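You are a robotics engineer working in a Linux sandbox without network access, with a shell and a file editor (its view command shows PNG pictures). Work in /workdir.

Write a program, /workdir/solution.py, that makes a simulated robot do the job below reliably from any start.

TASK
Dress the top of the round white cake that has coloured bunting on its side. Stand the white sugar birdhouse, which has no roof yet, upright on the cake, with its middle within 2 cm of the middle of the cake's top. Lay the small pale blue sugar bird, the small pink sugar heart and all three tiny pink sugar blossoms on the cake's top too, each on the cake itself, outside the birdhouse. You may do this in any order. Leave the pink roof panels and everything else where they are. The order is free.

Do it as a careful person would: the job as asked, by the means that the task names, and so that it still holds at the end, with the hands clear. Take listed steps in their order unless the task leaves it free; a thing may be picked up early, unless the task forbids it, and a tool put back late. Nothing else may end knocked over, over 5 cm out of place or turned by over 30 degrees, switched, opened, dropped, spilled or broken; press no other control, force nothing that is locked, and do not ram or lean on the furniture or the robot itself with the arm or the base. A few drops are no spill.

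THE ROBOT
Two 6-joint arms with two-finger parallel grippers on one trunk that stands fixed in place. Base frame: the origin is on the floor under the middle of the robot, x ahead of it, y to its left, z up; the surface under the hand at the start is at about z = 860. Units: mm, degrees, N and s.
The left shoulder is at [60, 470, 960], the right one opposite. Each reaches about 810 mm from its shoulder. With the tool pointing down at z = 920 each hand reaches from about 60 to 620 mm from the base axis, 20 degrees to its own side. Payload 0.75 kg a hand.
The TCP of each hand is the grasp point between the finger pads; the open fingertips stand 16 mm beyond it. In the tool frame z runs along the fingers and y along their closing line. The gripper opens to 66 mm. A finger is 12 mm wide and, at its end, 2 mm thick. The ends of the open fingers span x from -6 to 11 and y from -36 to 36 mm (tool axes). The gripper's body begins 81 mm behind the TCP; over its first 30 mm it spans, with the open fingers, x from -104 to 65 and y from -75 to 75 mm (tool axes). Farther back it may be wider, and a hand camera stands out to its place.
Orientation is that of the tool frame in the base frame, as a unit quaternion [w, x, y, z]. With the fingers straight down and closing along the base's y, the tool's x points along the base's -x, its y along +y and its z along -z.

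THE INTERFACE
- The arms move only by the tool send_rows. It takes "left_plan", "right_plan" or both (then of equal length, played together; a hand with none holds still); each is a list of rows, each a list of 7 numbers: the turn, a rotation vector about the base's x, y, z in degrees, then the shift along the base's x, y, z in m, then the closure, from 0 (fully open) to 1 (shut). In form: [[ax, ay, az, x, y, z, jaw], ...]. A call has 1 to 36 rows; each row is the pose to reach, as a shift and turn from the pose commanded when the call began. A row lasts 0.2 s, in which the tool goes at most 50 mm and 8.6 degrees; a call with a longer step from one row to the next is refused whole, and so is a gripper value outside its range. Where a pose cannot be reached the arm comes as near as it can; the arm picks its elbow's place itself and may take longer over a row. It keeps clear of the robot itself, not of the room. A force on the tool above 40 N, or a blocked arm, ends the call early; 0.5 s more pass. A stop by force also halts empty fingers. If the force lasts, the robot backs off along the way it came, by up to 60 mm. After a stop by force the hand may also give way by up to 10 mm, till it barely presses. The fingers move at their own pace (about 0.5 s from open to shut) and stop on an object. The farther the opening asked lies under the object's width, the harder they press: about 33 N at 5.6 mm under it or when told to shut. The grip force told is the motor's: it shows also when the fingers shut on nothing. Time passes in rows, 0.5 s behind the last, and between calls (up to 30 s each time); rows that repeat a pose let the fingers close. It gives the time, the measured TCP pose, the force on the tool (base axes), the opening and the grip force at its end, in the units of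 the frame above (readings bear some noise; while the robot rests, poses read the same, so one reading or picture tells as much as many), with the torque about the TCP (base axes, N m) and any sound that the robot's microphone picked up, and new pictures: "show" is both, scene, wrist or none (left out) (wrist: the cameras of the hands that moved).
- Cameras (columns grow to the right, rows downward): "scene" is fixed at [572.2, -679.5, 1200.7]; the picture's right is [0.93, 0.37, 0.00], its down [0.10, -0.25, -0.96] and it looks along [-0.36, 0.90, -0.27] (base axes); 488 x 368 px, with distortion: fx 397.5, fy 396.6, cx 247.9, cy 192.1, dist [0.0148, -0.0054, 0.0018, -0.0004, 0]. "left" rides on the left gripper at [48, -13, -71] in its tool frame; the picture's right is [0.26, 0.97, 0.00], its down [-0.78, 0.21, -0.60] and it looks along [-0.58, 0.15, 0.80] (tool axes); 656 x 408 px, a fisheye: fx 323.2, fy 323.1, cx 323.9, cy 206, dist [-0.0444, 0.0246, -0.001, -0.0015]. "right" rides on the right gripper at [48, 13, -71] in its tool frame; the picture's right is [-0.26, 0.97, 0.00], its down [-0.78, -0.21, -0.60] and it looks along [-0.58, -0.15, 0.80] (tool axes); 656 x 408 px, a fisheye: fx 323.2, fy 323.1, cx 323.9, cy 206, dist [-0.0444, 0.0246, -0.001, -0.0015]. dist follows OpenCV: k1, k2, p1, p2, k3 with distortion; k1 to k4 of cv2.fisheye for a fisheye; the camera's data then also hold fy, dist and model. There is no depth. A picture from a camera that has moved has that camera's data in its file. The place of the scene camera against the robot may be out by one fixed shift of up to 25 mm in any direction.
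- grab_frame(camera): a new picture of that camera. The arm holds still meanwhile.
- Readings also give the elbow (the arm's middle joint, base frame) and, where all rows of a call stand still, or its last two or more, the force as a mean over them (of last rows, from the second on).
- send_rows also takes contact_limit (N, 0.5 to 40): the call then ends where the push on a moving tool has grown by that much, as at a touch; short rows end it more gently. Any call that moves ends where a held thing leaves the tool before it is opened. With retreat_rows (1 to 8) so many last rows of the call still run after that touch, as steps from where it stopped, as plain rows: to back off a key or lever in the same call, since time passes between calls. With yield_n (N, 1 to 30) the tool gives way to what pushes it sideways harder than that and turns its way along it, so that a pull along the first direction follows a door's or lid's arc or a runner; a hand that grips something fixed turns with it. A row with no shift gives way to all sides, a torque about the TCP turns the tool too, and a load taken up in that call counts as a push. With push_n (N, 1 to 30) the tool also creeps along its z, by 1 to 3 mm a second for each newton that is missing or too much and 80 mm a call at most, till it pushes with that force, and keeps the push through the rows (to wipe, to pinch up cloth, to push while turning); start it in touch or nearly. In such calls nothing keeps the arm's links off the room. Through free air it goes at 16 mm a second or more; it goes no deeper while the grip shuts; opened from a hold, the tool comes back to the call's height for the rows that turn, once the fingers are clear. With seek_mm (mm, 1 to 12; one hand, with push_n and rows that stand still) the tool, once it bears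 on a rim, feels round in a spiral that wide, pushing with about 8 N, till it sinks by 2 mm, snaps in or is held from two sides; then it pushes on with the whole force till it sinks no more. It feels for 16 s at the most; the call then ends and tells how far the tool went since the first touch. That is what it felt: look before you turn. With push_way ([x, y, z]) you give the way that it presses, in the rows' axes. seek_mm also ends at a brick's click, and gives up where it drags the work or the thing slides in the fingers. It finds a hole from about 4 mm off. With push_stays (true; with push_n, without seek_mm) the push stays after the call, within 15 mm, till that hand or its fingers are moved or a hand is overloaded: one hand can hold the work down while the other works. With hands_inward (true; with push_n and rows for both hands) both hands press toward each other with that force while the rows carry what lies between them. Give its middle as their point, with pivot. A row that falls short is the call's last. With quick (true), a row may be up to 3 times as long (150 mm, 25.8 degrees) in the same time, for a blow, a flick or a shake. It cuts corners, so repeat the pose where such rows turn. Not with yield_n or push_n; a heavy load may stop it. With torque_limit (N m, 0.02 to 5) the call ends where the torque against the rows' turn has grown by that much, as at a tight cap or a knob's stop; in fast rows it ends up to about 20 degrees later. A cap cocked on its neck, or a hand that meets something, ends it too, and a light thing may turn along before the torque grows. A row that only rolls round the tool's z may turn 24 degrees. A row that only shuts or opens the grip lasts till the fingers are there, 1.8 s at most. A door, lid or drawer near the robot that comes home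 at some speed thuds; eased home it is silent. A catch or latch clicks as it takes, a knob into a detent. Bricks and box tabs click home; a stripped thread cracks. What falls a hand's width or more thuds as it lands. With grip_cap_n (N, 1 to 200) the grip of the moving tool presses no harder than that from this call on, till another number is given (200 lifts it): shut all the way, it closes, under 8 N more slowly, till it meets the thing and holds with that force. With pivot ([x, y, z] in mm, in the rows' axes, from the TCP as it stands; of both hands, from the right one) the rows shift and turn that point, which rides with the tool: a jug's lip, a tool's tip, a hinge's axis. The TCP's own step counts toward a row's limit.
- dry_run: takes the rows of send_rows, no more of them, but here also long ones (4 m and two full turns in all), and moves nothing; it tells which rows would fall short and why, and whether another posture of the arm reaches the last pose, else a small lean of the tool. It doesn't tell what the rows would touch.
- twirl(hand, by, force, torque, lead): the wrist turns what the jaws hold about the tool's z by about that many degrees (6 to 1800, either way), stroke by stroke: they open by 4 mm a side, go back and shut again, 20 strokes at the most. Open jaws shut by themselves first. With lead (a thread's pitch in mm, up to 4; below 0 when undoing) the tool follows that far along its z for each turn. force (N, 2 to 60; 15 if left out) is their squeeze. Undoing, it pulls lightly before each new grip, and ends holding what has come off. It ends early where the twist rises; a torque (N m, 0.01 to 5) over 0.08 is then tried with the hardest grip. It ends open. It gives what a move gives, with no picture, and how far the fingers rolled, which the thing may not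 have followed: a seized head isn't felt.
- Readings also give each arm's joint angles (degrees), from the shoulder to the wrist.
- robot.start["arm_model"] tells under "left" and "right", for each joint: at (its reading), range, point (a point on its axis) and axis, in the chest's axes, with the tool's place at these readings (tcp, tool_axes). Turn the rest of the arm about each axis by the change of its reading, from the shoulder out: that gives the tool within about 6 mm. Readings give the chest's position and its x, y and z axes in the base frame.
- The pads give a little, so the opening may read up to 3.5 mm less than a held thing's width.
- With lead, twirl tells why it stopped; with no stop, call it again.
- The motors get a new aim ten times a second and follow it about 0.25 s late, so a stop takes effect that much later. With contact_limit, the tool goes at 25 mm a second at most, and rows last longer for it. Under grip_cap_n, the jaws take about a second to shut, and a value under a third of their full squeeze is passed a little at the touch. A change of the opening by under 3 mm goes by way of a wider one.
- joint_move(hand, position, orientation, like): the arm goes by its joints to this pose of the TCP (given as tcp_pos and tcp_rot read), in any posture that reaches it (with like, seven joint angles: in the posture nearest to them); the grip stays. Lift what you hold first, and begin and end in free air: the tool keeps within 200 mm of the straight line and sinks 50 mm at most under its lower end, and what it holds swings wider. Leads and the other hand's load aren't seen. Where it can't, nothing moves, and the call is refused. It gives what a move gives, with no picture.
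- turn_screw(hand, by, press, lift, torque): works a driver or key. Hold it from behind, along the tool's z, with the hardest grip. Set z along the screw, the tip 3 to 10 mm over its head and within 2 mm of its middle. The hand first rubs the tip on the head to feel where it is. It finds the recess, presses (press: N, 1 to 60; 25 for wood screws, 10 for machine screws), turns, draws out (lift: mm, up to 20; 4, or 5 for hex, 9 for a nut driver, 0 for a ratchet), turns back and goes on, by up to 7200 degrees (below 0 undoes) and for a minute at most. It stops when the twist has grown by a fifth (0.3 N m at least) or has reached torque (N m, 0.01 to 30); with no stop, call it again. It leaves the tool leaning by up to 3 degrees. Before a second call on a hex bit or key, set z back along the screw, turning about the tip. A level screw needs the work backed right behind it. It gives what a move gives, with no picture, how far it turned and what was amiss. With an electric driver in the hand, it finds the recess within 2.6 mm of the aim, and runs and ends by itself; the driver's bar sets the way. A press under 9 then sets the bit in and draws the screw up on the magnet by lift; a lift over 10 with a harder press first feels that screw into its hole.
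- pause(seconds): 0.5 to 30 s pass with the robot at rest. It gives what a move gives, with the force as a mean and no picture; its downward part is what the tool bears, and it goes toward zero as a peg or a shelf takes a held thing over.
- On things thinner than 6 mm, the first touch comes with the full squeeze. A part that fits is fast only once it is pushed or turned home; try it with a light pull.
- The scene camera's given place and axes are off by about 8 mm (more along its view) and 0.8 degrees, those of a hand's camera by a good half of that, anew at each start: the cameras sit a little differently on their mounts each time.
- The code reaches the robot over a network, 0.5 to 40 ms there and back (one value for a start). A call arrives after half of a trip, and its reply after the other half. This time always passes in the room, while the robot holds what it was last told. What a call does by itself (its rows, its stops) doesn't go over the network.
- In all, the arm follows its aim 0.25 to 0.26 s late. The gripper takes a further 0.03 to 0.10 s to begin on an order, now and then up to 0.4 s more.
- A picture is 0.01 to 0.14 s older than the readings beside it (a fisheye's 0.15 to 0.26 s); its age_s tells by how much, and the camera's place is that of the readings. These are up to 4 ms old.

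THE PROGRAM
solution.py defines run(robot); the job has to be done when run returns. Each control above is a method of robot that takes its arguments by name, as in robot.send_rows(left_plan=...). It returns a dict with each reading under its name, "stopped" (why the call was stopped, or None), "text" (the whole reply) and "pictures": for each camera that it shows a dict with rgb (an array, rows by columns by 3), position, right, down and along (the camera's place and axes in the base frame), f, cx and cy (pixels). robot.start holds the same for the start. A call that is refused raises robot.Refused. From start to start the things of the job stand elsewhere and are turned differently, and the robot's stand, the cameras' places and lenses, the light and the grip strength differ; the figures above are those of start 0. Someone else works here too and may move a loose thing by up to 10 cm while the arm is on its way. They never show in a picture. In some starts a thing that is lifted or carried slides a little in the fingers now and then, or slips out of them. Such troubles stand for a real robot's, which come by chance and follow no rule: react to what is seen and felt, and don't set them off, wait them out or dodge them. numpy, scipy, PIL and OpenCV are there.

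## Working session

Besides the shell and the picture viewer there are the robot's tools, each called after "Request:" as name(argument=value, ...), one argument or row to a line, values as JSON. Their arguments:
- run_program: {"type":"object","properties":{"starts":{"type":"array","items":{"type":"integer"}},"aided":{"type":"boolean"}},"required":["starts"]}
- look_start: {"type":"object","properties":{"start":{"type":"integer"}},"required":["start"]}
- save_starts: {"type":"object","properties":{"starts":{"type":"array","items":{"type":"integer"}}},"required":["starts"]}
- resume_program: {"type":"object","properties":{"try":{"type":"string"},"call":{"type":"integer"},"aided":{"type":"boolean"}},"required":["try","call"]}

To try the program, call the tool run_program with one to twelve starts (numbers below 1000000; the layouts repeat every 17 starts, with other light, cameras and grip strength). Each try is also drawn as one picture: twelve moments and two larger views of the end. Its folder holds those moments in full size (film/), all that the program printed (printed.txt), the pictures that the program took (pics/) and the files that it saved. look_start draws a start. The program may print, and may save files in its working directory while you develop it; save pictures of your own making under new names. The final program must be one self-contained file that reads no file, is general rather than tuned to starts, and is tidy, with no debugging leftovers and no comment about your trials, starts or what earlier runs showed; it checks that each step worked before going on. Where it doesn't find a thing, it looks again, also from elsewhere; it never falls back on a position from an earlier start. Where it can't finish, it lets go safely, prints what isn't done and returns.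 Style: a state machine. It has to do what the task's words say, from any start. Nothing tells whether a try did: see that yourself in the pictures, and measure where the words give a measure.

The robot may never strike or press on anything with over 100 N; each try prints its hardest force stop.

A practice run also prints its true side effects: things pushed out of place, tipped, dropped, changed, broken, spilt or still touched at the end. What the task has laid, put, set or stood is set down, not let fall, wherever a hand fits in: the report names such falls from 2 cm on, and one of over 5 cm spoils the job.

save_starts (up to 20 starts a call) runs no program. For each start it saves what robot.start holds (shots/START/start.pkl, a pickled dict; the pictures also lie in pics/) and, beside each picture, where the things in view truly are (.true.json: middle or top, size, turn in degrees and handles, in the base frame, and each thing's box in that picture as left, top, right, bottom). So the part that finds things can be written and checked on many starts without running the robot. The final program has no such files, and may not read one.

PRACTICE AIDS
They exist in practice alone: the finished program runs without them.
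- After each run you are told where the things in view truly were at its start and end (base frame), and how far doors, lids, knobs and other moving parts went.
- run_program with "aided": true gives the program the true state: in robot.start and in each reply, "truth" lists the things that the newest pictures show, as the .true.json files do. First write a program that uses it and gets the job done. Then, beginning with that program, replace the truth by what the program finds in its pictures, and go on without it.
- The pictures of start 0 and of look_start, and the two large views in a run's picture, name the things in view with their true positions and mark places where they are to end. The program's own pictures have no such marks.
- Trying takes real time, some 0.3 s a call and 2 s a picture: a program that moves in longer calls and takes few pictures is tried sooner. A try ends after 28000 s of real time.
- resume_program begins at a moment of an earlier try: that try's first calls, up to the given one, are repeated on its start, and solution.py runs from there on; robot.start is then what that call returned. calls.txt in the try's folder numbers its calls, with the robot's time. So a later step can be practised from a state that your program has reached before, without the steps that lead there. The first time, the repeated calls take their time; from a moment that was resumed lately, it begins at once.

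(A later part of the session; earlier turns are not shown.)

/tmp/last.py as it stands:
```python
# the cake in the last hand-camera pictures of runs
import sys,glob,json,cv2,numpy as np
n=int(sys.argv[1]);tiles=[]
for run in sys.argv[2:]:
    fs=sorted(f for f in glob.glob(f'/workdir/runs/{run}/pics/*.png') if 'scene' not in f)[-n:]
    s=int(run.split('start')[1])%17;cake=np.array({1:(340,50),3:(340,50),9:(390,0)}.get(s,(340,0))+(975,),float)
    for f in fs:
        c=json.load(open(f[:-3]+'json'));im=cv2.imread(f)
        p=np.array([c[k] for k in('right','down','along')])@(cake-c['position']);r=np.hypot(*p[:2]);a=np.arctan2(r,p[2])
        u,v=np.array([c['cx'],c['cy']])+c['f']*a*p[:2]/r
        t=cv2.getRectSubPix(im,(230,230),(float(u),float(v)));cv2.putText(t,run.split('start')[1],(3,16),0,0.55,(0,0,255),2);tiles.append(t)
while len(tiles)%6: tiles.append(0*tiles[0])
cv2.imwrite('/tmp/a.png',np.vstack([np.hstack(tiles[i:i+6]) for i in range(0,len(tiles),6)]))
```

Request:
run_program(
  starts=[647357,722094,812893,566803,829703,648899,517298,917306,630724,737358,665702,611432],
)

```text
start 647357: the program ran to its end; ended at 347 s after 156 calls; force stops 0; side effects: none; picture: runs/041_start647357/film.png
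truly, at the start (base frame, mm): sugar bird middle [507.0, 89.0, 862.0], turned -56.0 degrees; display cake top top [340.0, 0.0, 960.0], turned -90.0 degrees; sugar blossom middle [465.0, -317.0, 862.0], turned 156.0 degrees; sugar blossom middle [290.0, 287.0, 862.0], turned -159.0 degrees; sugar birdhouse middle [475.0, -194.0, 905.0], turned 0.0 degrees; display cake middle [340.0, 0.0, 910.0], turned -90.0 degrees; kitchen scale tare button middle [524.0, 680.0, 879.0], slid to -0.0 (shut 0.0, open 2.0); dried paste offcut middle [541.0, 624.0, 862.0], turned -55.0 degrees; gum paste ball middle [600.0, 530.0, 884.0]; kitchen scale middle [610.0, 735.0, 869.0], turned -90.0 degrees
truly, at the end (base frame, mm): sugar bird middle [297.0, 16.0, 962.0], turned -78.0 degrees; display cake top top [338.0, 1.0, 960.0], turned -90.0 degrees; sugar blossom middle [313.0, -43.0, 962.0], turned -136.0 degrees; sugar blossom middle [364.0, -38.0, 962.0], turned -176.0 degrees; sugar blossom middle [390.0, 1.0, 962.0], turned -167.0 degrees; sugar heart middle [366.0, 46.0, 961.0], turned 36.0 degrees; sugar birdhouse middle [337.0, 1.0, 1005.0], turned 56.0 degrees
truly, parts that move: kitchen scale tare button slides from 0 (shut) to 2 (open) mm: -0 at the start, -0 to -0 on the way, -0 at the end; plunger button slides from 0 (shut) to 5 (open) mm: -0 at the start, -0 to -0 on the way, -0 at the end; turntable plate turns from 0 (shut) to 360 (open) degrees: -0 at the start, -0 to -0 on the way, -0 at the end
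The cake is dressed.

start 722094: the program ran to its end; ended at 346 s after 158 calls; force stops 0; side effects: none; picture: runs/041_start722094/film.png
truly, at the start (base frame, mm): sugar bird middle [492.0, 254.0, 862.0], turned 4.0 degrees; display cake top top [340.0, 0.0, 960.0], turned -90.0 degrees; sugar blossom middle [428.0, -231.0, 862.0], turned -125.0 degrees; sugar blossom middle [255.0, -219.0, 862.0], turned 166.0 degrees; sugar blossom middle [345.0, 295.0, 862.0], turned 173.0 degrees; sugar heart middle [258.0, 172.0, 861.0], turned 99.0 degrees; sugar birdhouse middle [477.0, -70.0, 905.0], turned 0.0 degrees; display cake middle [340.0, 0.0, 910.0], turned -90.0 degrees; kitchen scale tare button middle [524.0, 680.0, 879.0], slid to -0.0 (shut 0.0, open 2.0); dried paste offcut middle [541.0, 624.0, 862.0], turned -55.0 degrees; kitchen scale middle [610.0, 735.0, 869.0], turned -90.0 degrees; gum paste ball middle [600.0, 530.0, 884.0]
truly, at the end (base frame, mm): sugar bird middle [304.0, 27.0, 962.0], turned -75.0 degrees; display cake top top [340.0, 0.0, 960.0], turned -90.0 degrees; sugar blossom middle [363.0, -41.0, 962.0], turned -104.0 degrees; sugar blossom middle [315.0, -43.0, 962.0], turned 168.0 degrees; sugar blossom middle [389.0, 0.0, 962.0], turned 155.0 degrees; sugar heart middle [366.0, 42.0, 961.0], turned 14.0 degrees; sugar birdhouse middle [340.0, 0.0, 1005.0], turned 60.0 degrees
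truly, parts that move: kitchen scale tare button slides from 0 (shut) to 2 (open) mm: -0 at the start, -0 to -0 on the way, -0 at the end; plunger button slides from 0 (shut) to 5 (open) mm: -0 at the start, -0 to -0 on the way, -0 at the end; turntable plate turns from 0 (shut) to 360 (open) degrees: -0 at the start, -0 to -0 on the way, -0 at the end
The cake is dressed.

start 812893: the program ran to its end; ended at 381 s after 165 calls; force stops 0; side effects: none; picture: runs/041_start812893/film.png
truly, at the start (base frame, mm): sugar bird middle [422.0, 124.0, 862.0], turned 33.0 degrees; display cake top top [340.0, 0.0, 960.0], turned -90.0 degrees; sugar blossom middle [301.0, -209.0, 862.0], turned 55.0 degrees; sugar heart middle [263.0, 134.0, 861.0], turned -84.0 degrees; sugar birdhouse middle [441.0, -316.0, 905.0], turned 0.0 degrees; display cake middle [340.0, 0.0, 910.0], turned -90.0 degrees
truly, at the end (base frame, mm): sugar bird middle [292.0, 22.0, 962.0], turned 122.0 degrees; display cake top top [340.0, 0.0, 960.0], turned -90.0 degrees; sugar blossom middle [317.0, -46.0, 962.0], turned 152.0 degrees; sugar blossom middle [363.0, 43.0, 962.0], turned -152.0 degrees; sugar heart middle [388.0, -3.0, 961.0], turned -84.0 degrees; sugar birdhouse middle [343.0, -1.0, 1005.0], turned 55.0 degrees
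truly, parts that move: plunger button slides from 0 (shut) to 5 (open) mm: -0 at the start, -0 to -0 on the way, -0 at the end; turntable plate turns from 0 (shut) to 360 (open) degrees: -0 at the start, -0 to -0 on the way, -0 at the end
align: the heart isn't under the hand
The cake is dressed.

start 566803: the program ran to its end; ended at 369 s after 160 calls; force stops 0; side effects: none; picture: runs/041_start566803/film.png
truly, at the start (base frame, mm): sugar bird middle [475.0, 78.0, 862.0], turned -77.0 degrees; display cake top top [340.0, 0.0, 960.0], turned -90.0 degrees; sugar blossom middle [381.0, -176.0, 862.0], turned 124.0 degrees; sugar blossom middle [370.0, -233.0, 862.0], turned -135.0 degrees; sugar blossom middle [447.0, 230.0, 862.0], turned -23.0 degrees; sugar heart middle [262.0, 127.0, 861.0], turned -52.0 degrees; sugar birdhouse middle [435.0, -152.0, 905.0], turned 0.0 degrees; display cake middle [340.0, 0.0, 910.0], turned -90.0 degrees; sugar perch middle [602.0, 245.0, 880.0], turned -90.0 degrees
truly, at the end (base frame, mm): sugar bird middle [298.0, 19.0, 962.0], turned -77.0 degrees; display cake top top [340.0, 0.0, 960.0], turned -90.0 degrees; sugar blossom middle [375.0, -33.0, 962.0], turned -139.0 degrees; sugar blossom middle [313.0, -41.0, 962.0], turned -123.0 degrees; sugar blossom middle [389.0, 0.0, 962.0], turned -60.0 degrees; sugar heart middle [365.0, 46.0, 961.0], turned -88.0 degrees; sugar birdhouse middle [335.0, 1.0, 1005.0], turned 66.0 degrees
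truly, parts that move: plunger button slides from 0 (shut) to 5 (open) mm: -0 at the start, -0 to -0 on the way, -0 at the end; turntable plate turns from 0 (shut) to 360 (open) degrees: -0 at the start, -0 to -0 on the way, -0 at the end
The cake is dressed.

start 829703: the program ran to its end; ended at 389 s after 171 calls; force stops 0; side effects: none; picture: runs/041_start829703/film.png
truly, at the start (base frame, mm): sugar bird middle [363.0, 326.0, 862.0], turned 58.0 degrees; display cake top top [340.0, 50.0, 960.0], turned -90.0 degrees; sugar blossom middle [235.0, -180.0, 862.0], turned 166.0 degrees; sugar blossom middle [296.0, -180.0, 862.0], turned -172.0 degrees; sugar blossom middle [409.0, 167.0, 862.0], turned 37.0 degrees; sugar heart middle [332.0, 160.0, 861.0], turned 104.0 degrees; sugar birdhouse middle [387.0, -236.0, 905.0], turned 0.0 degrees; display cake middle [340.0, 50.0, 910.0], turned -90.0 degrees
truly, at the end (base frame, mm): sugar bird middle [293.0, 55.0, 962.0], turned -77.0 degrees; display cake top top [340.0, 50.0, 960.0], turned -90.0 degrees; sugar blossom middle [364.0, 8.0, 962.0], turned -120.0 degrees; sugar blossom middle [319.0, 98.0, 962.0], turned 25.0 degrees; sugar heart middle [391.0, 53.0, 961.0], turned -177.0 degrees; sugar birdhouse middle [342.0, 51.0, 1005.0], turned 61.0 degrees
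truly, parts that move: plunger button slides from 0 (shut) to 5 (open) mm: -0 at the start, -0 to -0 on the way, -0 at the end; turntable plate turns from 0 (shut) to 360 (open) degrees: -0 at the start, -0 to -0 on the way, -0 at the end
align: the heart isn't under the hand
The cake is dressed.

start 648899: the program ran to its end; ended at 370 s after 162 calls; force stops 0; side effects: none; picture: runs/041_start648899/film.png
truly, at the start (base frame, mm): sugar bird middle [438.0, 193.0, 862.0], turned 88.0 degrees; display cake top top [390.0, 0.0, 960.0], turned -90.0 degrees; sugar blossom middle [402.0, -278.0, 862.0], turned -72.0 degrees; sugar blossom middle [505.0, 139.0, 862.0], turned -20.0 degrees; sugar heart middle [376.0, 179.0, 861.0], turned -33.0 degrees; sugar birdhouse middle [547.0, -100.0, 905.0], turned 0.0 degrees; display cake middle [390.0, 0.0, 910.0], turned -90.0 degrees
truly, at the end (base frame, mm): sugar bird middle [356.0, 42.0, 962.0], turned 63.0 degrees; display cake top top [390.0, 0.0, 960.0], turned -90.0 degrees; sugar blossom middle [413.0, 45.0, 962.0], turned -78.0 degrees; sugar heart middle [338.0, 1.0, 961.0], turned -37.0 degrees; sugar birdhouse middle [387.0, 1.0, 1005.0], turned 61.0 degrees
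truly, parts that move: turntable plate turns from 0 (shut) to 360 (open) degrees: -0 at the start, -0 to -0 on the way, -0 at the end; plunger button slides from 0 (shut) to 5 (open) mm: -0 at the start, -0 to -0 on the way, -0 at the end
The cake is dressed.

start 517298: the program ran to its end; ended at 397 s after 177 calls; force stops 0; side effects: none; picture: runs/041_start517298/film.png
truly, at the start (base frame, mm): sugar bird middle [441.0, 184.0, 862.0], turned 24.0 degrees; display cake top top [340.0, 0.0, 960.0], turned -90.0 degrees; sugar blossom middle [372.0, -265.0, 862.0], turned -46.0 degrees; sugar blossom middle [364.0, -200.0, 862.0], turned -42.0 degrees; sugar heart middle [384.0, 134.0, 861.0], turned -142.0 degrees; sugar birdhouse middle [401.0, -160.0, 905.0], turned 0.0 degrees; display cake middle [340.0, 0.0, 910.0], turned -90.0 degrees; sugar roof panel middle [642.0, -153.0, 877.0], turned -84.0 degrees; drying pad middle [645.0, -195.0, 869.0], turned -87.0 degrees; sugar roof panel middle [648.0, -237.0, 877.0], turned -93.0 degrees
truly, at the end (base frame, mm): sugar bird middle [304.0, 27.0, 962.0], turned -74.0 degrees; display cake top top [340.0, 0.0, 960.0], turned -90.0 degrees; sugar blossom middle [314.0, -45.0, 962.0], turned -48.0 degrees; sugar blossom middle [364.0, 45.0, 962.0], turned 137.0 degrees; sugar heart middle [386.0, 0.0, 961.0], turned -83.0 degrees; sugar birdhouse middle [341.0, 2.0, 1005.0], turned 60.0 degrees
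truly, parts that move: plunger button slides from 0 (shut) to 5 (open) mm: -0 at the start, -0 to -0 on the way, -0 at the end; turntable plate turns from 0 (shut) to 360 (open) degrees: -0 at the start, -0 to -0 on the way, -0 at the end
carry: stopped in row 2 (left hand): the held thing left the tool; the commanded pose is now the measured one
The cake is dressed.

start 917306: the program ran to its end; ended at 364 s after 160 calls; force stops 0; side effects: none; picture: runs/041_start917306/film.png
truly, at the start (base frame, mm): sugar bird middle [465.0, 319.0, 862.0], turned 65.0 degrees; display cake top top [340.0, 50.0, 960.0], turned -90.0 degrees; sugar blossom middle [386.0, -229.0, 862.0], turned 106.0 degrees; sugar blossom middle [462.0, -161.0, 862.0], turned -64.0 degrees; sugar heart middle [346.0, 281.0, 861.0], turned -48.0 degrees; sugar birdhouse middle [374.0, -83.0, 905.0], turned 0.0 degrees; display cake middle [340.0, 50.0, 910.0], turned -90.0 degrees; drying pad middle [635.0, 245.0, 869.0], turned -94.0 degrees; sugar roof panel middle [642.0, -103.0, 877.0], turned -84.0 degrees
truly, at the end (base frame, mm): sugar bird middle [300.0, 61.0, 962.0], turned -76.0 degrees; display cake top top [340.0, 50.0, 960.0], turned -90.0 degrees; sugar blossom middle [362.0, 93.0, 962.0], turned -24.0 degrees; sugar heart middle [316.0, 95.0, 961.0], turned -77.0 degrees; sugar birdhouse middle [340.0, 50.0, 1005.0], turned -120.0 degrees
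truly, parts that move: plunger button slides from 0 (shut) to 5 (open) mm: -0 at the start, -0 to -0 on the way, -0 at the end; turntable plate turns from 0 (shut) to 360 (open) degrees: -0 at the start, -0 to -0 on the way, -0 at the end
The cake is dressed.

start 630724: the program ran to its end; ended at 411 s after 183 calls; force stops 0; side effects: none; picture: runs/041_start630724/film.png
truly, at the start (base frame, mm): sugar bird middle [423.0, 131.0, 862.0], turned -25.0 degrees; display cake top top [340.0, 0.0, 960.0], turned -90.0 degrees; sugar blossom middle [243.0, -71.0, 862.0], turned -93.0 degrees; sugar blossom middle [480.0, 241.0, 862.0], turned -19.0 degrees; sugar heart middle [259.0, 153.0, 861.0], turned -172.0 degrees; sugar birdhouse middle [459.0, -151.0, 905.0], turned 0.0 degrees; display cake middle [340.0, 0.0, 910.0], turned -90.0 degrees; sugar perch middle [602.0, 245.0, 880.0], turned -90.0 degrees; sugar roof panel middle [642.0, -153.0, 877.0], turned -84.0 degrees
truly, at the end (base frame, mm): sugar bird middle [301.0, 16.0, 962.0], turned -76.0 degrees; display cake top top [340.0, 0.0, 960.0], turned -90.0 degrees; sugar blossom middle [316.0, -45.0, 962.0], turned -136.0 degrees; sugar blossom middle [387.0, -1.0, 962.0], turned -60.0 degrees; sugar heart middle [359.0, 45.0, 961.0], turned 17.0 degrees; sugar birdhouse middle [338.0, 1.0, 1005.0], turned 61.0 degrees
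truly, parts that move: plunger button slides from 0 (shut) to 5 (open) mm: -0 at the start, -0 to -0 on the way, -0 at the end; turntable plate turns from 0 (shut) to 360 (open) degrees: -0 at the start, -0 to -0 on the way, -0 at the end
The cake is dressed.

start 737358: the program ran to its end; ended at 375 s after 165 calls; force stops 0; side effects: none; picture: runs/041_start737358/film.png
truly, at the start (base frame, mm): sugar bird middle [503.0, 207.0, 862.0], turned 102.0 degrees; display cake top top [340.0, 0.0, 960.0], turned -90.0 degrees; sugar blossom middle [454.0, -238.0, 862.0], turned 72.0 degrees; sugar blossom middle [373.0, -131.0, 862.0], turned 65.0 degrees; sugar blossom middle [403.0, 236.0, 862.0], turned 31.0 degrees; sugar heart middle [427.0, 162.0, 861.0], turned -27.0 degrees; sugar birdhouse middle [329.0, -240.0, 905.0], turned 0.0 degrees; display cake middle [340.0, 0.0, 910.0], turned -90.0 degrees; sugar perch middle [602.0, 245.0, 880.0], turned -90.0 degrees
truly, at the end (base frame, mm): sugar bird middle [302.0, 26.0, 962.0], turned -74.0 degrees; display cake top top [339.0, 0.0, 960.0], turned -90.0 degrees; sugar blossom middle [314.0, -42.0, 962.0], turned 24.0 degrees; sugar blossom middle [366.0, 44.0, 962.0], turned -8.0 degrees; sugar heart middle [385.0, -9.0, 961.0], turned -17.0 degrees; sugar birdhouse middle [339.0, 1.0, 1005.0], turned 65.0 degrees
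truly, parts that move: plunger button slides from 0 (shut) to 5 (open) mm: -0 at the start, -0 to -0 on the way, -0 at the end; turntable plate turns from 0 (shut) to 360 (open) degrees: -0 at the start, -0 to -0 on the way, -0 at the end
align: the heart isn't under the hand
The cake is dressed.

start 665702: the program ran to its end; ended at 372 s after 168 calls; force stops 0; side effects: none; picture: runs/041_start665702/film.png
truly, at the start (base frame, mm): sugar bird middle [482.0, 270.0, 862.0], turned -18.0 degrees; display cake top top [340.0, 0.0, 960.0], turned -90.0 degrees; sugar blossom middle [368.0, -287.0, 862.0], turned -130.0 degrees; sugar blossom middle [331.0, -202.0, 862.0], turned 30.0 degrees; sugar blossom middle [405.0, 233.0, 862.0], turned -115.0 degrees; sugar heart middle [371.0, 257.0, 861.0], turned 145.0 degrees; sugar birdhouse middle [422.0, -307.0, 905.0], turned 0.0 degrees; display cake middle [340.0, 0.0, 910.0], turned -90.0 degrees
truly, at the end (base frame, mm): sugar bird middle [294.0, 8.0, 962.0], turned -76.0 degrees; display cake top top [340.0, 0.0, 960.0], turned -90.0 degrees; sugar blossom middle [383.0, -17.0, 962.0], turned -67.0 degrees; sugar blossom middle [310.0, -41.0, 962.0], turned 20.0 degrees; sugar blossom middle [366.0, 45.0, 962.0], turned -150.0 degrees; sugar heart middle [315.0, 45.0, 961.0], turned 101.0 degrees; sugar birdhouse middle [339.0, 1.0, 1005.0], turned 50.0 degrees
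truly, parts that move: plunger button slides from 0 (shut) to 5 (open) mm: -0 at the start, -0 to -0 on the way, -0 at the end; turntable plate turns from 0 (shut) to 360 (open) degrees: -0 at the start, -0 to -0 on the way, -0 at the end
align: the bird isn't under the hand
The cake is dressed.

start 611432: the program ran to its end; ended at 357 s after 155 calls; force stops 0; side effects: none; picture: runs/041_start611432/film.png
truly, at the start (base frame, mm): sugar bird middle [455.0, 281.0, 862.0], turned -100.0 degrees; display cake top top [340.0, 0.0, 960.0], turned -90.0 degrees; sugar blossom middle [281.0, -134.0, 862.0], turned -126.0 degrees; sugar blossom middle [413.0, -279.0, 862.0], turned -19.0 degrees; sugar blossom middle [401.0, 311.0, 862.0], turned -22.0 degrees; sugar heart middle [456.0, 87.0, 861.0], turned -51.0 degrees; sugar birdhouse middle [355.0, -233.0, 905.0], turned 0.0 degrees; display cake middle [340.0, 0.0, 910.0], turned -90.0 degrees
truly, at the end (base frame, mm): sugar bird middle [300.0, 32.0, 962.0], turned 106.0 degrees; display cake top top [341.0, 0.0, 960.0], turned -90.0 degrees; sugar blossom middle [316.0, -44.0, 962.0], turned -156.0 degrees; sugar blossom middle [368.0, -34.0, 962.0], turned -83.0 degrees; sugar blossom middle [389.0, -2.0, 962.0], turned -60.0 degrees; sugar heart middle [366.0, 45.0, 961.0], turned -76.0 degrees; sugar birdhouse middle [339.0, 1.0, 1005.0], turned 55.0 degrees
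truly, parts that move: plunger button slides from 0 (shut) to 5 (open) mm: -0 at the start, -0 to -0 on the way, -0 at the end; turntable plate turns from 0 (shut) to 360 (open) degrees: -0 at the start, -0 to -0 on the way, -0 at the end; kitchen scale tare button slides from 0 (shut) to 2 (open) mm: -0 at the start, -0 to -0 on the way, -0 at the end
The cake is dressed.
```

```bash
cd /workdir; python /tmp/last.py 2 $(ls runs | grep '^041_')
```

```text
(no output)
```

View /tmp/a.png

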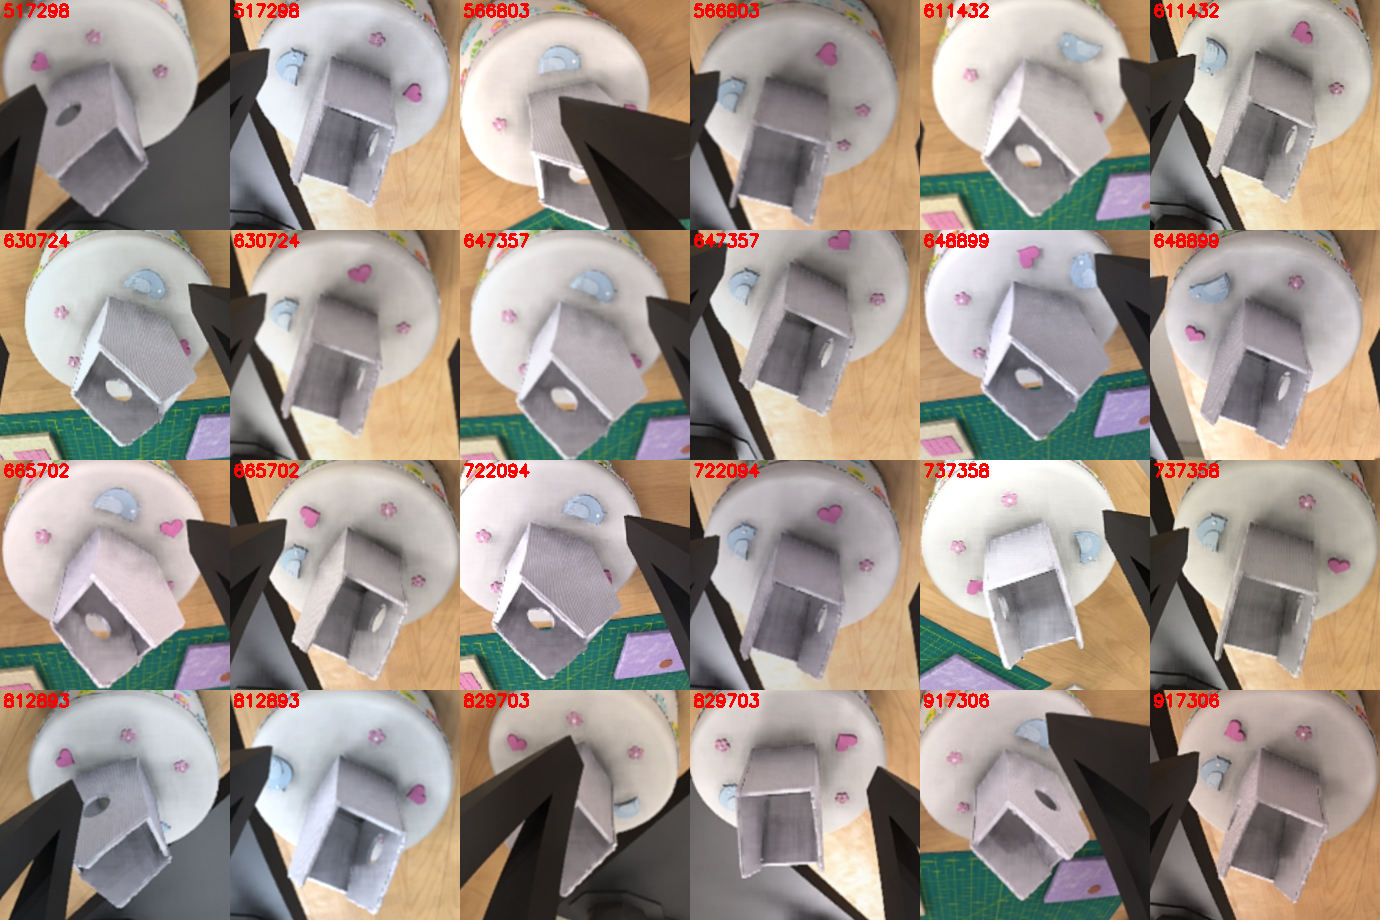

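```bash
cd /workdir && cmp solution.py dev/solution_041.py && echo same && wc -l solution.py && ls runs | tail -15
```

```text
same
1856 solution.py
040_start122
040_start126
040_start132
041_start517298
041_start566803
041_start611432
041_start630724
041_start647357
041_start648899
041_start665702
041_start722094
041_start737358
041_start812893
041_start829703
041_start917306
```

Request:
run_program(
  starts=[936560,726952,598905,934433,954048,550072,587306,854225,853957,757807,580568,583671],
)

```text
start 936560: the program ran to its end; ended at 403 s after 182 calls; force stops 0; side effects: none; picture: runs/042_start936560/film.png
truly, at the start (base frame, mm): sugar bird middle [510.0, 203.0, 862.0], turned 162.0 degrees; display cake top top [340.0, 0.0, 960.0], turned -90.0 degrees; sugar blossom middle [471.0, -271.0, 862.0], turned -32.0 degrees; sugar blossom middle [428.0, 307.0, 862.0], turned -81.0 degrees; sugar heart middle [434.0, 107.0, 861.0], turned -122.0 degrees; sugar birdhouse middle [481.0, -163.0, 905.0], turned 0.0 degrees; display cake middle [340.0, 0.0, 910.0], turned -90.0 degrees; sugar roof panel middle [642.0, -153.0, 877.0], turned -84.0 degrees
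truly, at the end (base frame, mm): sugar bird middle [294.0, 23.0, 962.0], turned 125.0 degrees; display cake top top [340.0, 0.0, 960.0], turned -90.0 degrees; sugar blossom middle [317.0, -44.0, 962.0], turned -48.0 degrees; sugar blossom middle [387.0, -2.0, 962.0], turned -132.0 degrees; sugar heart middle [363.0, 42.0, 961.0], turned -78.0 degrees; sugar birdhouse middle [339.0, 2.0, 1005.0], turned 60.0 degrees
truly, parts that move: plunger button slides from 0 (shut) to 5 (open) mm: -0 at the start, -0 to -0 on the way, -0 at the end; turntable plate turns from 0 (shut) to 360 (open) degrees: -0 at the start, -0 to -0 on the way, -0 at the end; kitchen scale tare button slides from 0 (shut) to 2 (open) mm: -0 at the start, -0 to -0 on the way, -0 at the end
The cake is dressed.

start 726952: the program ran to its end; ended at 415 s after 177 calls; force stops 0; side effects: none; picture: runs/042_start726952/film.png
truly, at the start (base frame, mm): sugar bird middle [371.0, 112.0, 862.0], turned 34.0 degrees; display cake top top [340.0, 0.0, 960.0], turned -90.0 degrees; sugar blossom middle [339.0, -292.0, 862.0], turned -123.0 degrees; sugar blossom middle [400.0, -252.0, 862.0], turned -149.0 degrees; sugar blossom middle [477.0, 128.0, 862.0], turned -152.0 degrees; sugar heart middle [403.0, 150.0, 861.0], turned 62.0 degrees; sugar birdhouse middle [451.0, -305.0, 905.0], turned 0.0 degrees; display cake middle [340.0, 0.0, 910.0], turned -90.0 degrees; sugar roof panel middle [642.0, -153.0, 877.0], turned -84.0 degrees; sugar roof panel middle [648.0, -237.0, 877.0], turned -93.0 degrees; drying pad middle [645.0, -195.0, 869.0], turned -87.0 degrees
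truly, at the end (base frame, mm): sugar bird middle [383.0, 16.0, 962.0], turned 163.0 degrees; display cake top top [341.0, 1.0, 960.0], turned -90.0 degrees; sugar blossom middle [289.0, 12.0, 962.0], turned -148.0 degrees; sugar heart middle [313.0, 44.0, 961.0], turned 3.0 degrees; sugar birdhouse middle [343.0, 2.0, 1005.0], turned 30.0 degrees
truly, parts that move: plunger button slides from 0 (shut) to 5 (open) mm: -0 at the start, -0 to -0 on the way, -0 at the end; turntable plate turns from 0 (shut) to 360 (open) degrees: -0 at the start, -0 to -0 on the way, -0 at the end
The cake is dressed.

start 598905: the program ran to its end; ended at 350 s after 156 calls; force stops 0; side effects: none; picture: runs/042_start598905/film.png
truly, at the start (base frame, mm): sugar bird middle [509.0, 169.0, 862.0], turned -61.0 degrees; display cake top top [340.0, 0.0, 960.0], turned -90.0 degrees; sugar blossom middle [341.0, -126.0, 862.0], turned 95.0 degrees; sugar blossom middle [322.0, -290.0, 862.0], turned 120.0 degrees; sugar heart middle [477.0, 234.0, 861.0], turned 116.0 degrees; sugar birdhouse middle [433.0, -136.0, 905.0], turned 0.0 degrees; display cake middle [340.0, 0.0, 910.0], turned -90.0 degrees
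truly, at the end (base frame, mm): sugar bird middle [303.0, 25.0, 962.0], turned -76.0 degrees; display cake top top [340.0, 0.0, 960.0], turned -90.0 degrees; sugar blossom middle [371.0, -32.0, 962.0], turned 95.0 degrees; sugar blossom middle [314.0, -44.0, 962.0], turned 91.0 degrees; sugar blossom middle [390.0, -1.0, 962.0], turned 119.0 degrees; sugar heart middle [368.0, 43.0, 961.0], turned 15.0 degrees; sugar birdhouse middle [336.0, 1.0, 1005.0], turned 60.0 degrees
truly, parts that move: plunger button slides from 0 (shut) to 5 (open) mm: -0 at the start, -0 to -0 on the way, -0 at the end; turntable plate turns from 0 (shut) to 360 (open) degrees: -0 at the start, -0 to -0 on the way, -0 at the end
The cake is dressed.

start 934433: the program ran to its end; ended at 379 s after 166 calls; force stops 0; side effects: none; picture: runs/042_start934433/film.png
truly, at the start (base frame, mm): sugar bird middle [361.0, 203.0, 862.0], turned 71.0 degrees; display cake top top [340.0, 0.0, 960.0], turned -90.0 degrees; sugar blossom middle [495.0, -107.0, 862.0], turned 126.0 degrees; sugar blossom middle [441.0, -133.0, 862.0], turned 41.0 degrees; sugar heart middle [312.0, 205.0, 861.0], turned -156.0 degrees; sugar birdhouse middle [437.0, -265.0, 905.0], turned 0.0 degrees; display cake middle [340.0, 0.0, 910.0], turned -90.0 degrees; sugar roof panel middle [642.0, -153.0, 877.0], turned -84.0 degrees
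truly, at the end (base frame, mm): sugar bird middle [304.0, 28.0, 962.0], turned -76.0 degrees; display cake top top [339.0, -1.0, 960.0], turned -91.0 degrees; sugar blossom middle [315.0, -44.0, 962.0], turned 99.0 degrees; sugar blossom middle [387.0, 0.0, 962.0], turned -96.0 degrees; sugar heart middle [363.0, 41.0, 961.0], turned 33.0 degrees; sugar birdhouse middle [338.0, 0.0, 1005.0], turned 60.0 degrees
truly, parts that move: plunger button slides from 0 (shut) to 5 (open) mm: -0 at the start, -0 to -0 on the way, -0 at the end; turntable plate turns from 0 (shut) to 360 (open) degrees: -0 at the start, -0 to -0 on the way, -0 at the end
The cake is dressed.

start 954048: the program ran to its end; ended at 359 s after 157 calls; force stops 0; side effects: none; picture: runs/042_start954048/film.png
truly, at the start (base frame, mm): sugar bird middle [468.0, 149.0, 862.0], turned 22.0 degrees; display cake top top [340.0, 0.0, 960.0], turned -90.0 degrees; sugar blossom middle [412.0, -149.0, 862.0], turned 87.0 degrees; sugar blossom middle [329.0, 150.0, 862.0], turned 31.0 degrees; sugar heart middle [299.0, 281.0, 861.0], turned -85.0 degrees; sugar birdhouse middle [441.0, -259.0, 905.0], turned 0.0 degrees; display cake middle [340.0, 0.0, 910.0], turned -90.0 degrees; sugar perch middle [602.0, 245.0, 880.0], turned -90.0 degrees
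truly, at the end (base frame, mm): sugar bird middle [306.0, 28.0, 962.0], turned -76.0 degrees; display cake top top [340.0, 0.0, 960.0], turned -90.0 degrees; sugar blossom middle [363.0, -43.0, 962.0], turned 99.0 degrees; sugar blossom middle [315.0, -43.0, 962.0], turned 168.0 degrees; sugar blossom middle [390.0, -2.0, 962.0], turned 11.0 degrees; sugar heart middle [365.0, 43.0, 961.0], turned -76.0 degrees; sugar birdhouse middle [341.0, -1.0, 1005.0], turned 55.0 degrees
truly, parts that move: plunger button slides from 0 (shut) to 5 (open) mm: -0 at the start, -0 to -0 on the way, -0 at the end; turntable plate turns from 0 (shut) to 360 (open) degrees: -0 at the start, -0 to -0 on the way, -0 at the end
The cake is dressed.

start 550072: the program ran to its end; ended at 1602 s after 444 calls; force stops 0; side effects: none; picture: runs/042_start550072/film.png
truly, at the start (base frame, mm): sugar bird middle [464.0, 319.0, 862.0], turned 65.0 degrees; display cake top top [340.0, 50.0, 960.0], turned -90.0 degrees; sugar blossom middle [386.0, -229.0, 862.0], turned 106.0 degrees; sugar blossom middle [462.0, -161.0, 862.0], turned -64.0 degrees; sugar blossom middle [457.0, 284.0, 862.0], turned 14.0 degrees; sugar heart middle [346.0, 281.0, 861.0], turned -48.0 degrees; sugar birdhouse middle [374.0, -83.0, 905.0], turned 0.0 degrees; display cake middle [340.0, 50.0, 910.0], turned -90.0 degrees; drying pad middle [635.0, 245.0, 869.0], turned -94.0 degrees; sugar roof panel middle [642.0, -103.0, 877.0], turned -84.0 degrees; sugar disc middle [660.0, 247.0, 876.0], turned -90.0 degrees
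truly, at the end (base frame, mm): sugar bird middle [299.0, 59.0, 962.0], turned -74.0 degrees; display cake top top [340.0, 49.0, 960.0], turned -90.0 degrees; sugar blossom middle [312.0, 7.0, 962.0], turned 113.0 degrees; sugar blossom middle [363.0, 12.0, 962.0], turned -84.0 degrees; sugar blossom middle [291.0, 52.0, 965.0], turned -66.0 degrees; sugar heart middle [386.0, 37.0, 961.0], turned -17.0 degrees; sugar birdhouse middle [342.0, 50.0, 1005.0], turned -132.0 degrees
truly, parts that move: plunger button slides from 0 (shut) to 5 (open) mm: -0 at the start, -0 to -0 on the way, -0 at the end; turntable plate turns from 0 (shut) to 360 (open) degrees: -0 at the start, -0 to -0 on the way, -0 at the end; kitchen scale tare button slides from 0 (shut) to 2 (open) mm: -0 at the start, -0 to -0 on the way, -0 at the end
align: the heart isn't under the hand
The blossom is hard to see where it was set down.
Not done, or not seen done: blossom

start 587306: the program ran to its end; ended at 409 s after 182 calls; force stops 0; side effects: none; picture: runs/042_start587306/film.png
truly, at the start (base frame, mm): sugar bird middle [423.0, 130.0, 862.0], turned -25.0 degrees; display cake top top [340.0, 0.0, 960.0], turned -90.0 degrees; sugar blossom middle [243.0, -71.0, 862.0], turned -93.0 degrees; sugar blossom middle [480.0, 241.0, 862.0], turned -19.0 degrees; sugar heart middle [259.0, 153.0, 861.0], turned -173.0 degrees; sugar birdhouse middle [459.0, -151.0, 905.0], turned 0.0 degrees; display cake middle [340.0, 0.0, 910.0], turned -90.0 degrees
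truly, at the end (base frame, mm): sugar bird middle [298.0, 15.0, 962.0], turned -76.0 degrees; display cake top top [340.0, 0.0, 960.0], turned -90.0 degrees; sugar blossom middle [366.0, -44.0, 962.0], turned -83.0 degrees; sugar blossom middle [316.0, -45.0, 962.0], turned -157.0 degrees; sugar blossom middle [390.0, -1.0, 962.0], turned -59.0 degrees; sugar heart middle [360.0, 49.0, 961.0], turned 16.0 degrees; sugar birdhouse middle [340.0, 0.0, 1005.0], turned 60.0 degrees
truly, parts that move: plunger button slides from 0 (shut) to 5 (open) mm: -0 at the start, -0 to -0 on the way, -0 at the end; turntable plate turns from 0 (shut) to 360 (open) degrees: -0 at the start, -0 to -0 on the way, -0 at the end
The cake is dressed.

start 854225: the program ran to its end; ended at 375 s after 168 calls; force stops 0; side effects: none; picture: runs/042_start854225/film.png
truly, at the start (base frame, mm): sugar bird middle [438.0, 193.0, 862.0], turned 88.0 degrees; display cake top top [390.0, 0.0, 960.0], turned -90.0 degrees; sugar blossom middle [402.0, -278.0, 862.0], turned -72.0 degrees; sugar blossom middle [505.0, 139.0, 862.0], turned -20.0 degrees; sugar heart middle [376.0, 179.0, 861.0], turned -33.0 degrees; sugar birdhouse middle [547.0, -100.0, 905.0], turned 0.0 degrees; display cake middle [390.0, 0.0, 910.0], turned -90.0 degrees
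truly, at the end (base frame, mm): sugar bird middle [357.0, 41.0, 962.0], turned 85.0 degrees; display cake top top [390.0, -1.0, 960.0], turned -90.0 degrees; sugar blossom middle [413.0, 45.0, 962.0], turned -80.0 degrees; sugar heart middle [339.0, 1.0, 961.0], turned -38.0 degrees; sugar birdhouse middle [392.0, 2.0, 1005.0], turned 60.0 degrees
truly, parts that move: turntable plate turns from 0 (shut) to 360 (open) degrees: -0 at the start, -0 to -0 on the way, -0 at the end
align: the bird isn't under the hand
The cake is dressed.

start 853957: the program ran to its end; ended at 391 s after 179 calls; force stops 0; side effects: none; picture: runs/042_start853957/film.png
truly, at the start (base frame, mm): sugar bird middle [510.0, 203.0, 862.0], turned 162.0 degrees; display cake top top [340.0, 0.0, 960.0], turned -90.0 degrees; sugar blossom middle [471.0, -271.0, 862.0], turned -32.0 degrees; sugar blossom middle [428.0, 307.0, 862.0], turned -81.0 degrees; sugar heart middle [434.0, 107.0, 861.0], turned -122.0 degrees; sugar birdhouse middle [481.0, -163.0, 905.0], turned 0.0 degrees; display cake middle [340.0, 0.0, 910.0], turned -90.0 degrees
truly, at the end (base frame, mm): sugar bird middle [294.0, 20.0, 962.0], turned 124.0 degrees; display cake top top [340.0, 0.0, 960.0], turned -90.0 degrees; sugar blossom middle [362.0, -45.0, 962.0], turned -84.0 degrees; sugar blossom middle [315.0, -44.0, 962.0], turned -48.0 degrees; sugar blossom middle [387.0, -1.0, 962.0], turned -133.0 degrees; sugar heart middle [365.0, 45.0, 961.0], turned -76.0 degrees; sugar birdhouse middle [338.0, 1.0, 1005.0], turned 60.0 degrees
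truly, parts that move: plunger button slides from 0 (shut) to 5 (open) mm: -0 at the start, -0 to -0 on the way, -0 at the end; turntable plate turns from 0 (shut) to 360 (open) degrees: -0 at the start, -0 to -0 on the way, -0 at the end; kitchen scale tare button slides from 0 (shut) to 2 (open) mm: -0 at the start, -0 to -0 on the way, -0 at the end
The cake is dressed.

start 757807: the program ran to its end; ended at 469 s after 198 calls; force stops 0; side effects: none; picture: runs/042_start757807/film.png
truly, at the start (base frame, mm): sugar bird middle [371.0, 112.0, 862.0], turned 34.0 degrees; display cake top top [340.0, 0.0, 960.0], turned -90.0 degrees; sugar blossom middle [339.0, -292.0, 862.0], turned -123.0 degrees; sugar blossom middle [400.0, -252.0, 862.0], turned -148.0 degrees; sugar blossom middle [477.0, 128.0, 862.0], turned -152.0 degrees; sugar heart middle [403.0, 150.0, 861.0], turned 63.0 degrees; sugar birdhouse middle [451.0, -305.0, 905.0], turned 0.0 degrees; display cake middle [340.0, 0.0, 910.0], turned -90.0 degrees
truly, at the end (base frame, mm): sugar bird middle [382.0, 14.0, 962.0], turned -123.0 degrees; display cake top top [341.0, 0.0, 960.0], turned -91.0 degrees; sugar blossom middle [315.0, -42.0, 962.0], turned -103.0 degrees; sugar blossom middle [377.0, -25.0, 962.0], turned -69.0 degrees; sugar blossom middle [292.0, 11.0, 962.0], turned -149.0 degrees; sugar heart middle [316.0, 42.0, 961.0], turned 2.0 degrees; sugar birdhouse middle [338.0, 7.0, 1005.0], turned 61.0 degrees
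truly, parts that move: plunger button slides from 0 (shut) to 5 (open) mm: -0 at the start, -0 to -0 on the way, -0 at the end; turntable plate turns from 0 (shut) to 360 (open) degrees: -0 at the start, -0 to -0 on the way, -0 at the end
carry: stopped in row 18 (left hand): the held thing left the tool; the commanded pose is now the measured one
The cake is dressed.

start 580568: the program ran to its end; ended at 370 s after 165 calls; force stops 0; side effects: none; picture: runs/042_start580568/film.png
truly, at the start (base frame, mm): sugar bird middle [363.0, 326.0, 862.0], turned 58.0 degrees; display cake top top [340.0, 50.0, 960.0], turned -90.0 degrees; sugar blossom middle [235.0, -180.0, 862.0], turned 166.0 degrees; sugar blossom middle [296.0, -180.0, 862.0], turned -172.0 degrees; sugar blossom middle [409.0, 167.0, 862.0], turned 37.0 degrees; sugar heart middle [332.0, 160.0, 861.0], turned 104.0 degrees; sugar birdhouse middle [387.0, -236.0, 905.0], turned 0.0 degrees; display cake middle [340.0, 50.0, 910.0], turned -90.0 degrees; sugar roof panel middle [642.0, -103.0, 877.0], turned -84.0 degrees
truly, at the end (base frame, mm): sugar bird middle [294.0, 55.0, 962.0], turned -76.0 degrees; display cake top top [340.0, 50.0, 960.0], turned -90.0 degrees; sugar blossom middle [314.0, 7.0, 962.0], turned 168.0 degrees; sugar blossom middle [386.0, 41.0, 962.0], turned -120.0 degrees; sugar blossom middle [317.0, 96.0, 962.0], turned 44.0 degrees; sugar heart middle [373.0, 12.0, 961.0], turned 163.0 degrees; sugar birdhouse middle [340.0, 51.0, 1005.0], turned 56.0 degrees
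truly, parts that move: plunger button slides from 0 (shut) to 5 (open) mm: -0 at the start, -0 to -0 on the way, -0 at the end; turntable plate turns from 0 (shut) to 360 (open) degrees: -0 at the start, -0 to -0 on the way, -0 at the end
The cake is dressed.

start 583671: the program ran to its end; ended at 376 s after 168 calls; force stops 0; side effects: none; picture: runs/042_start583671/film.png
truly, at the start (base frame, mm): sugar bird middle [455.0, 281.0, 862.0], turned -100.0 degrees; display cake top top [340.0, 0.0, 960.0], turned -90.0 degrees; sugar blossom middle [281.0, -134.0, 862.0], turned -126.0 degrees; sugar blossom middle [413.0, -279.0, 862.0], turned -19.0 degrees; sugar blossom middle [401.0, 311.0, 862.0], turned -22.0 degrees; sugar heart middle [456.0, 87.0, 861.0], turned -51.0 degrees; sugar birdhouse middle [355.0, -233.0, 905.0], turned 0.0 degrees; display cake middle [340.0, 0.0, 910.0], turned -90.0 degrees
truly, at the end (base frame, mm): sugar bird middle [299.0, 35.0, 962.0], turned 106.0 degrees; display cake top top [340.0, 0.0, 960.0], turned -90.0 degrees; sugar blossom middle [365.0, -45.0, 962.0], turned -156.0 degrees; sugar blossom middle [384.0, -17.0, 962.0], turned -84.0 degrees; sugar blossom middle [288.0, -1.0, 962.0], turned -101.0 degrees; sugar heart middle [366.0, 47.0, 961.0], turned -76.0 degrees; sugar birdhouse middle [341.0, 0.0, 1005.0], turned 55.0 degrees
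truly, parts that move: plunger button slides from 0 (shut) to 5 (open) mm: -0 at the start, -0 to -0 on the way, -0 at the end; turntable plate turns from 0 (shut) to 360 (open) degrees: -0 at the start, -0 to -0 on the way, -0 at the end; kitchen scale tare button slides from 0 (shut) to 2 (open) mm: -0 at the start, -0 to -0 on the way, -0 at the end
align: the heart isn't under the hand
The cake is dressed.
```

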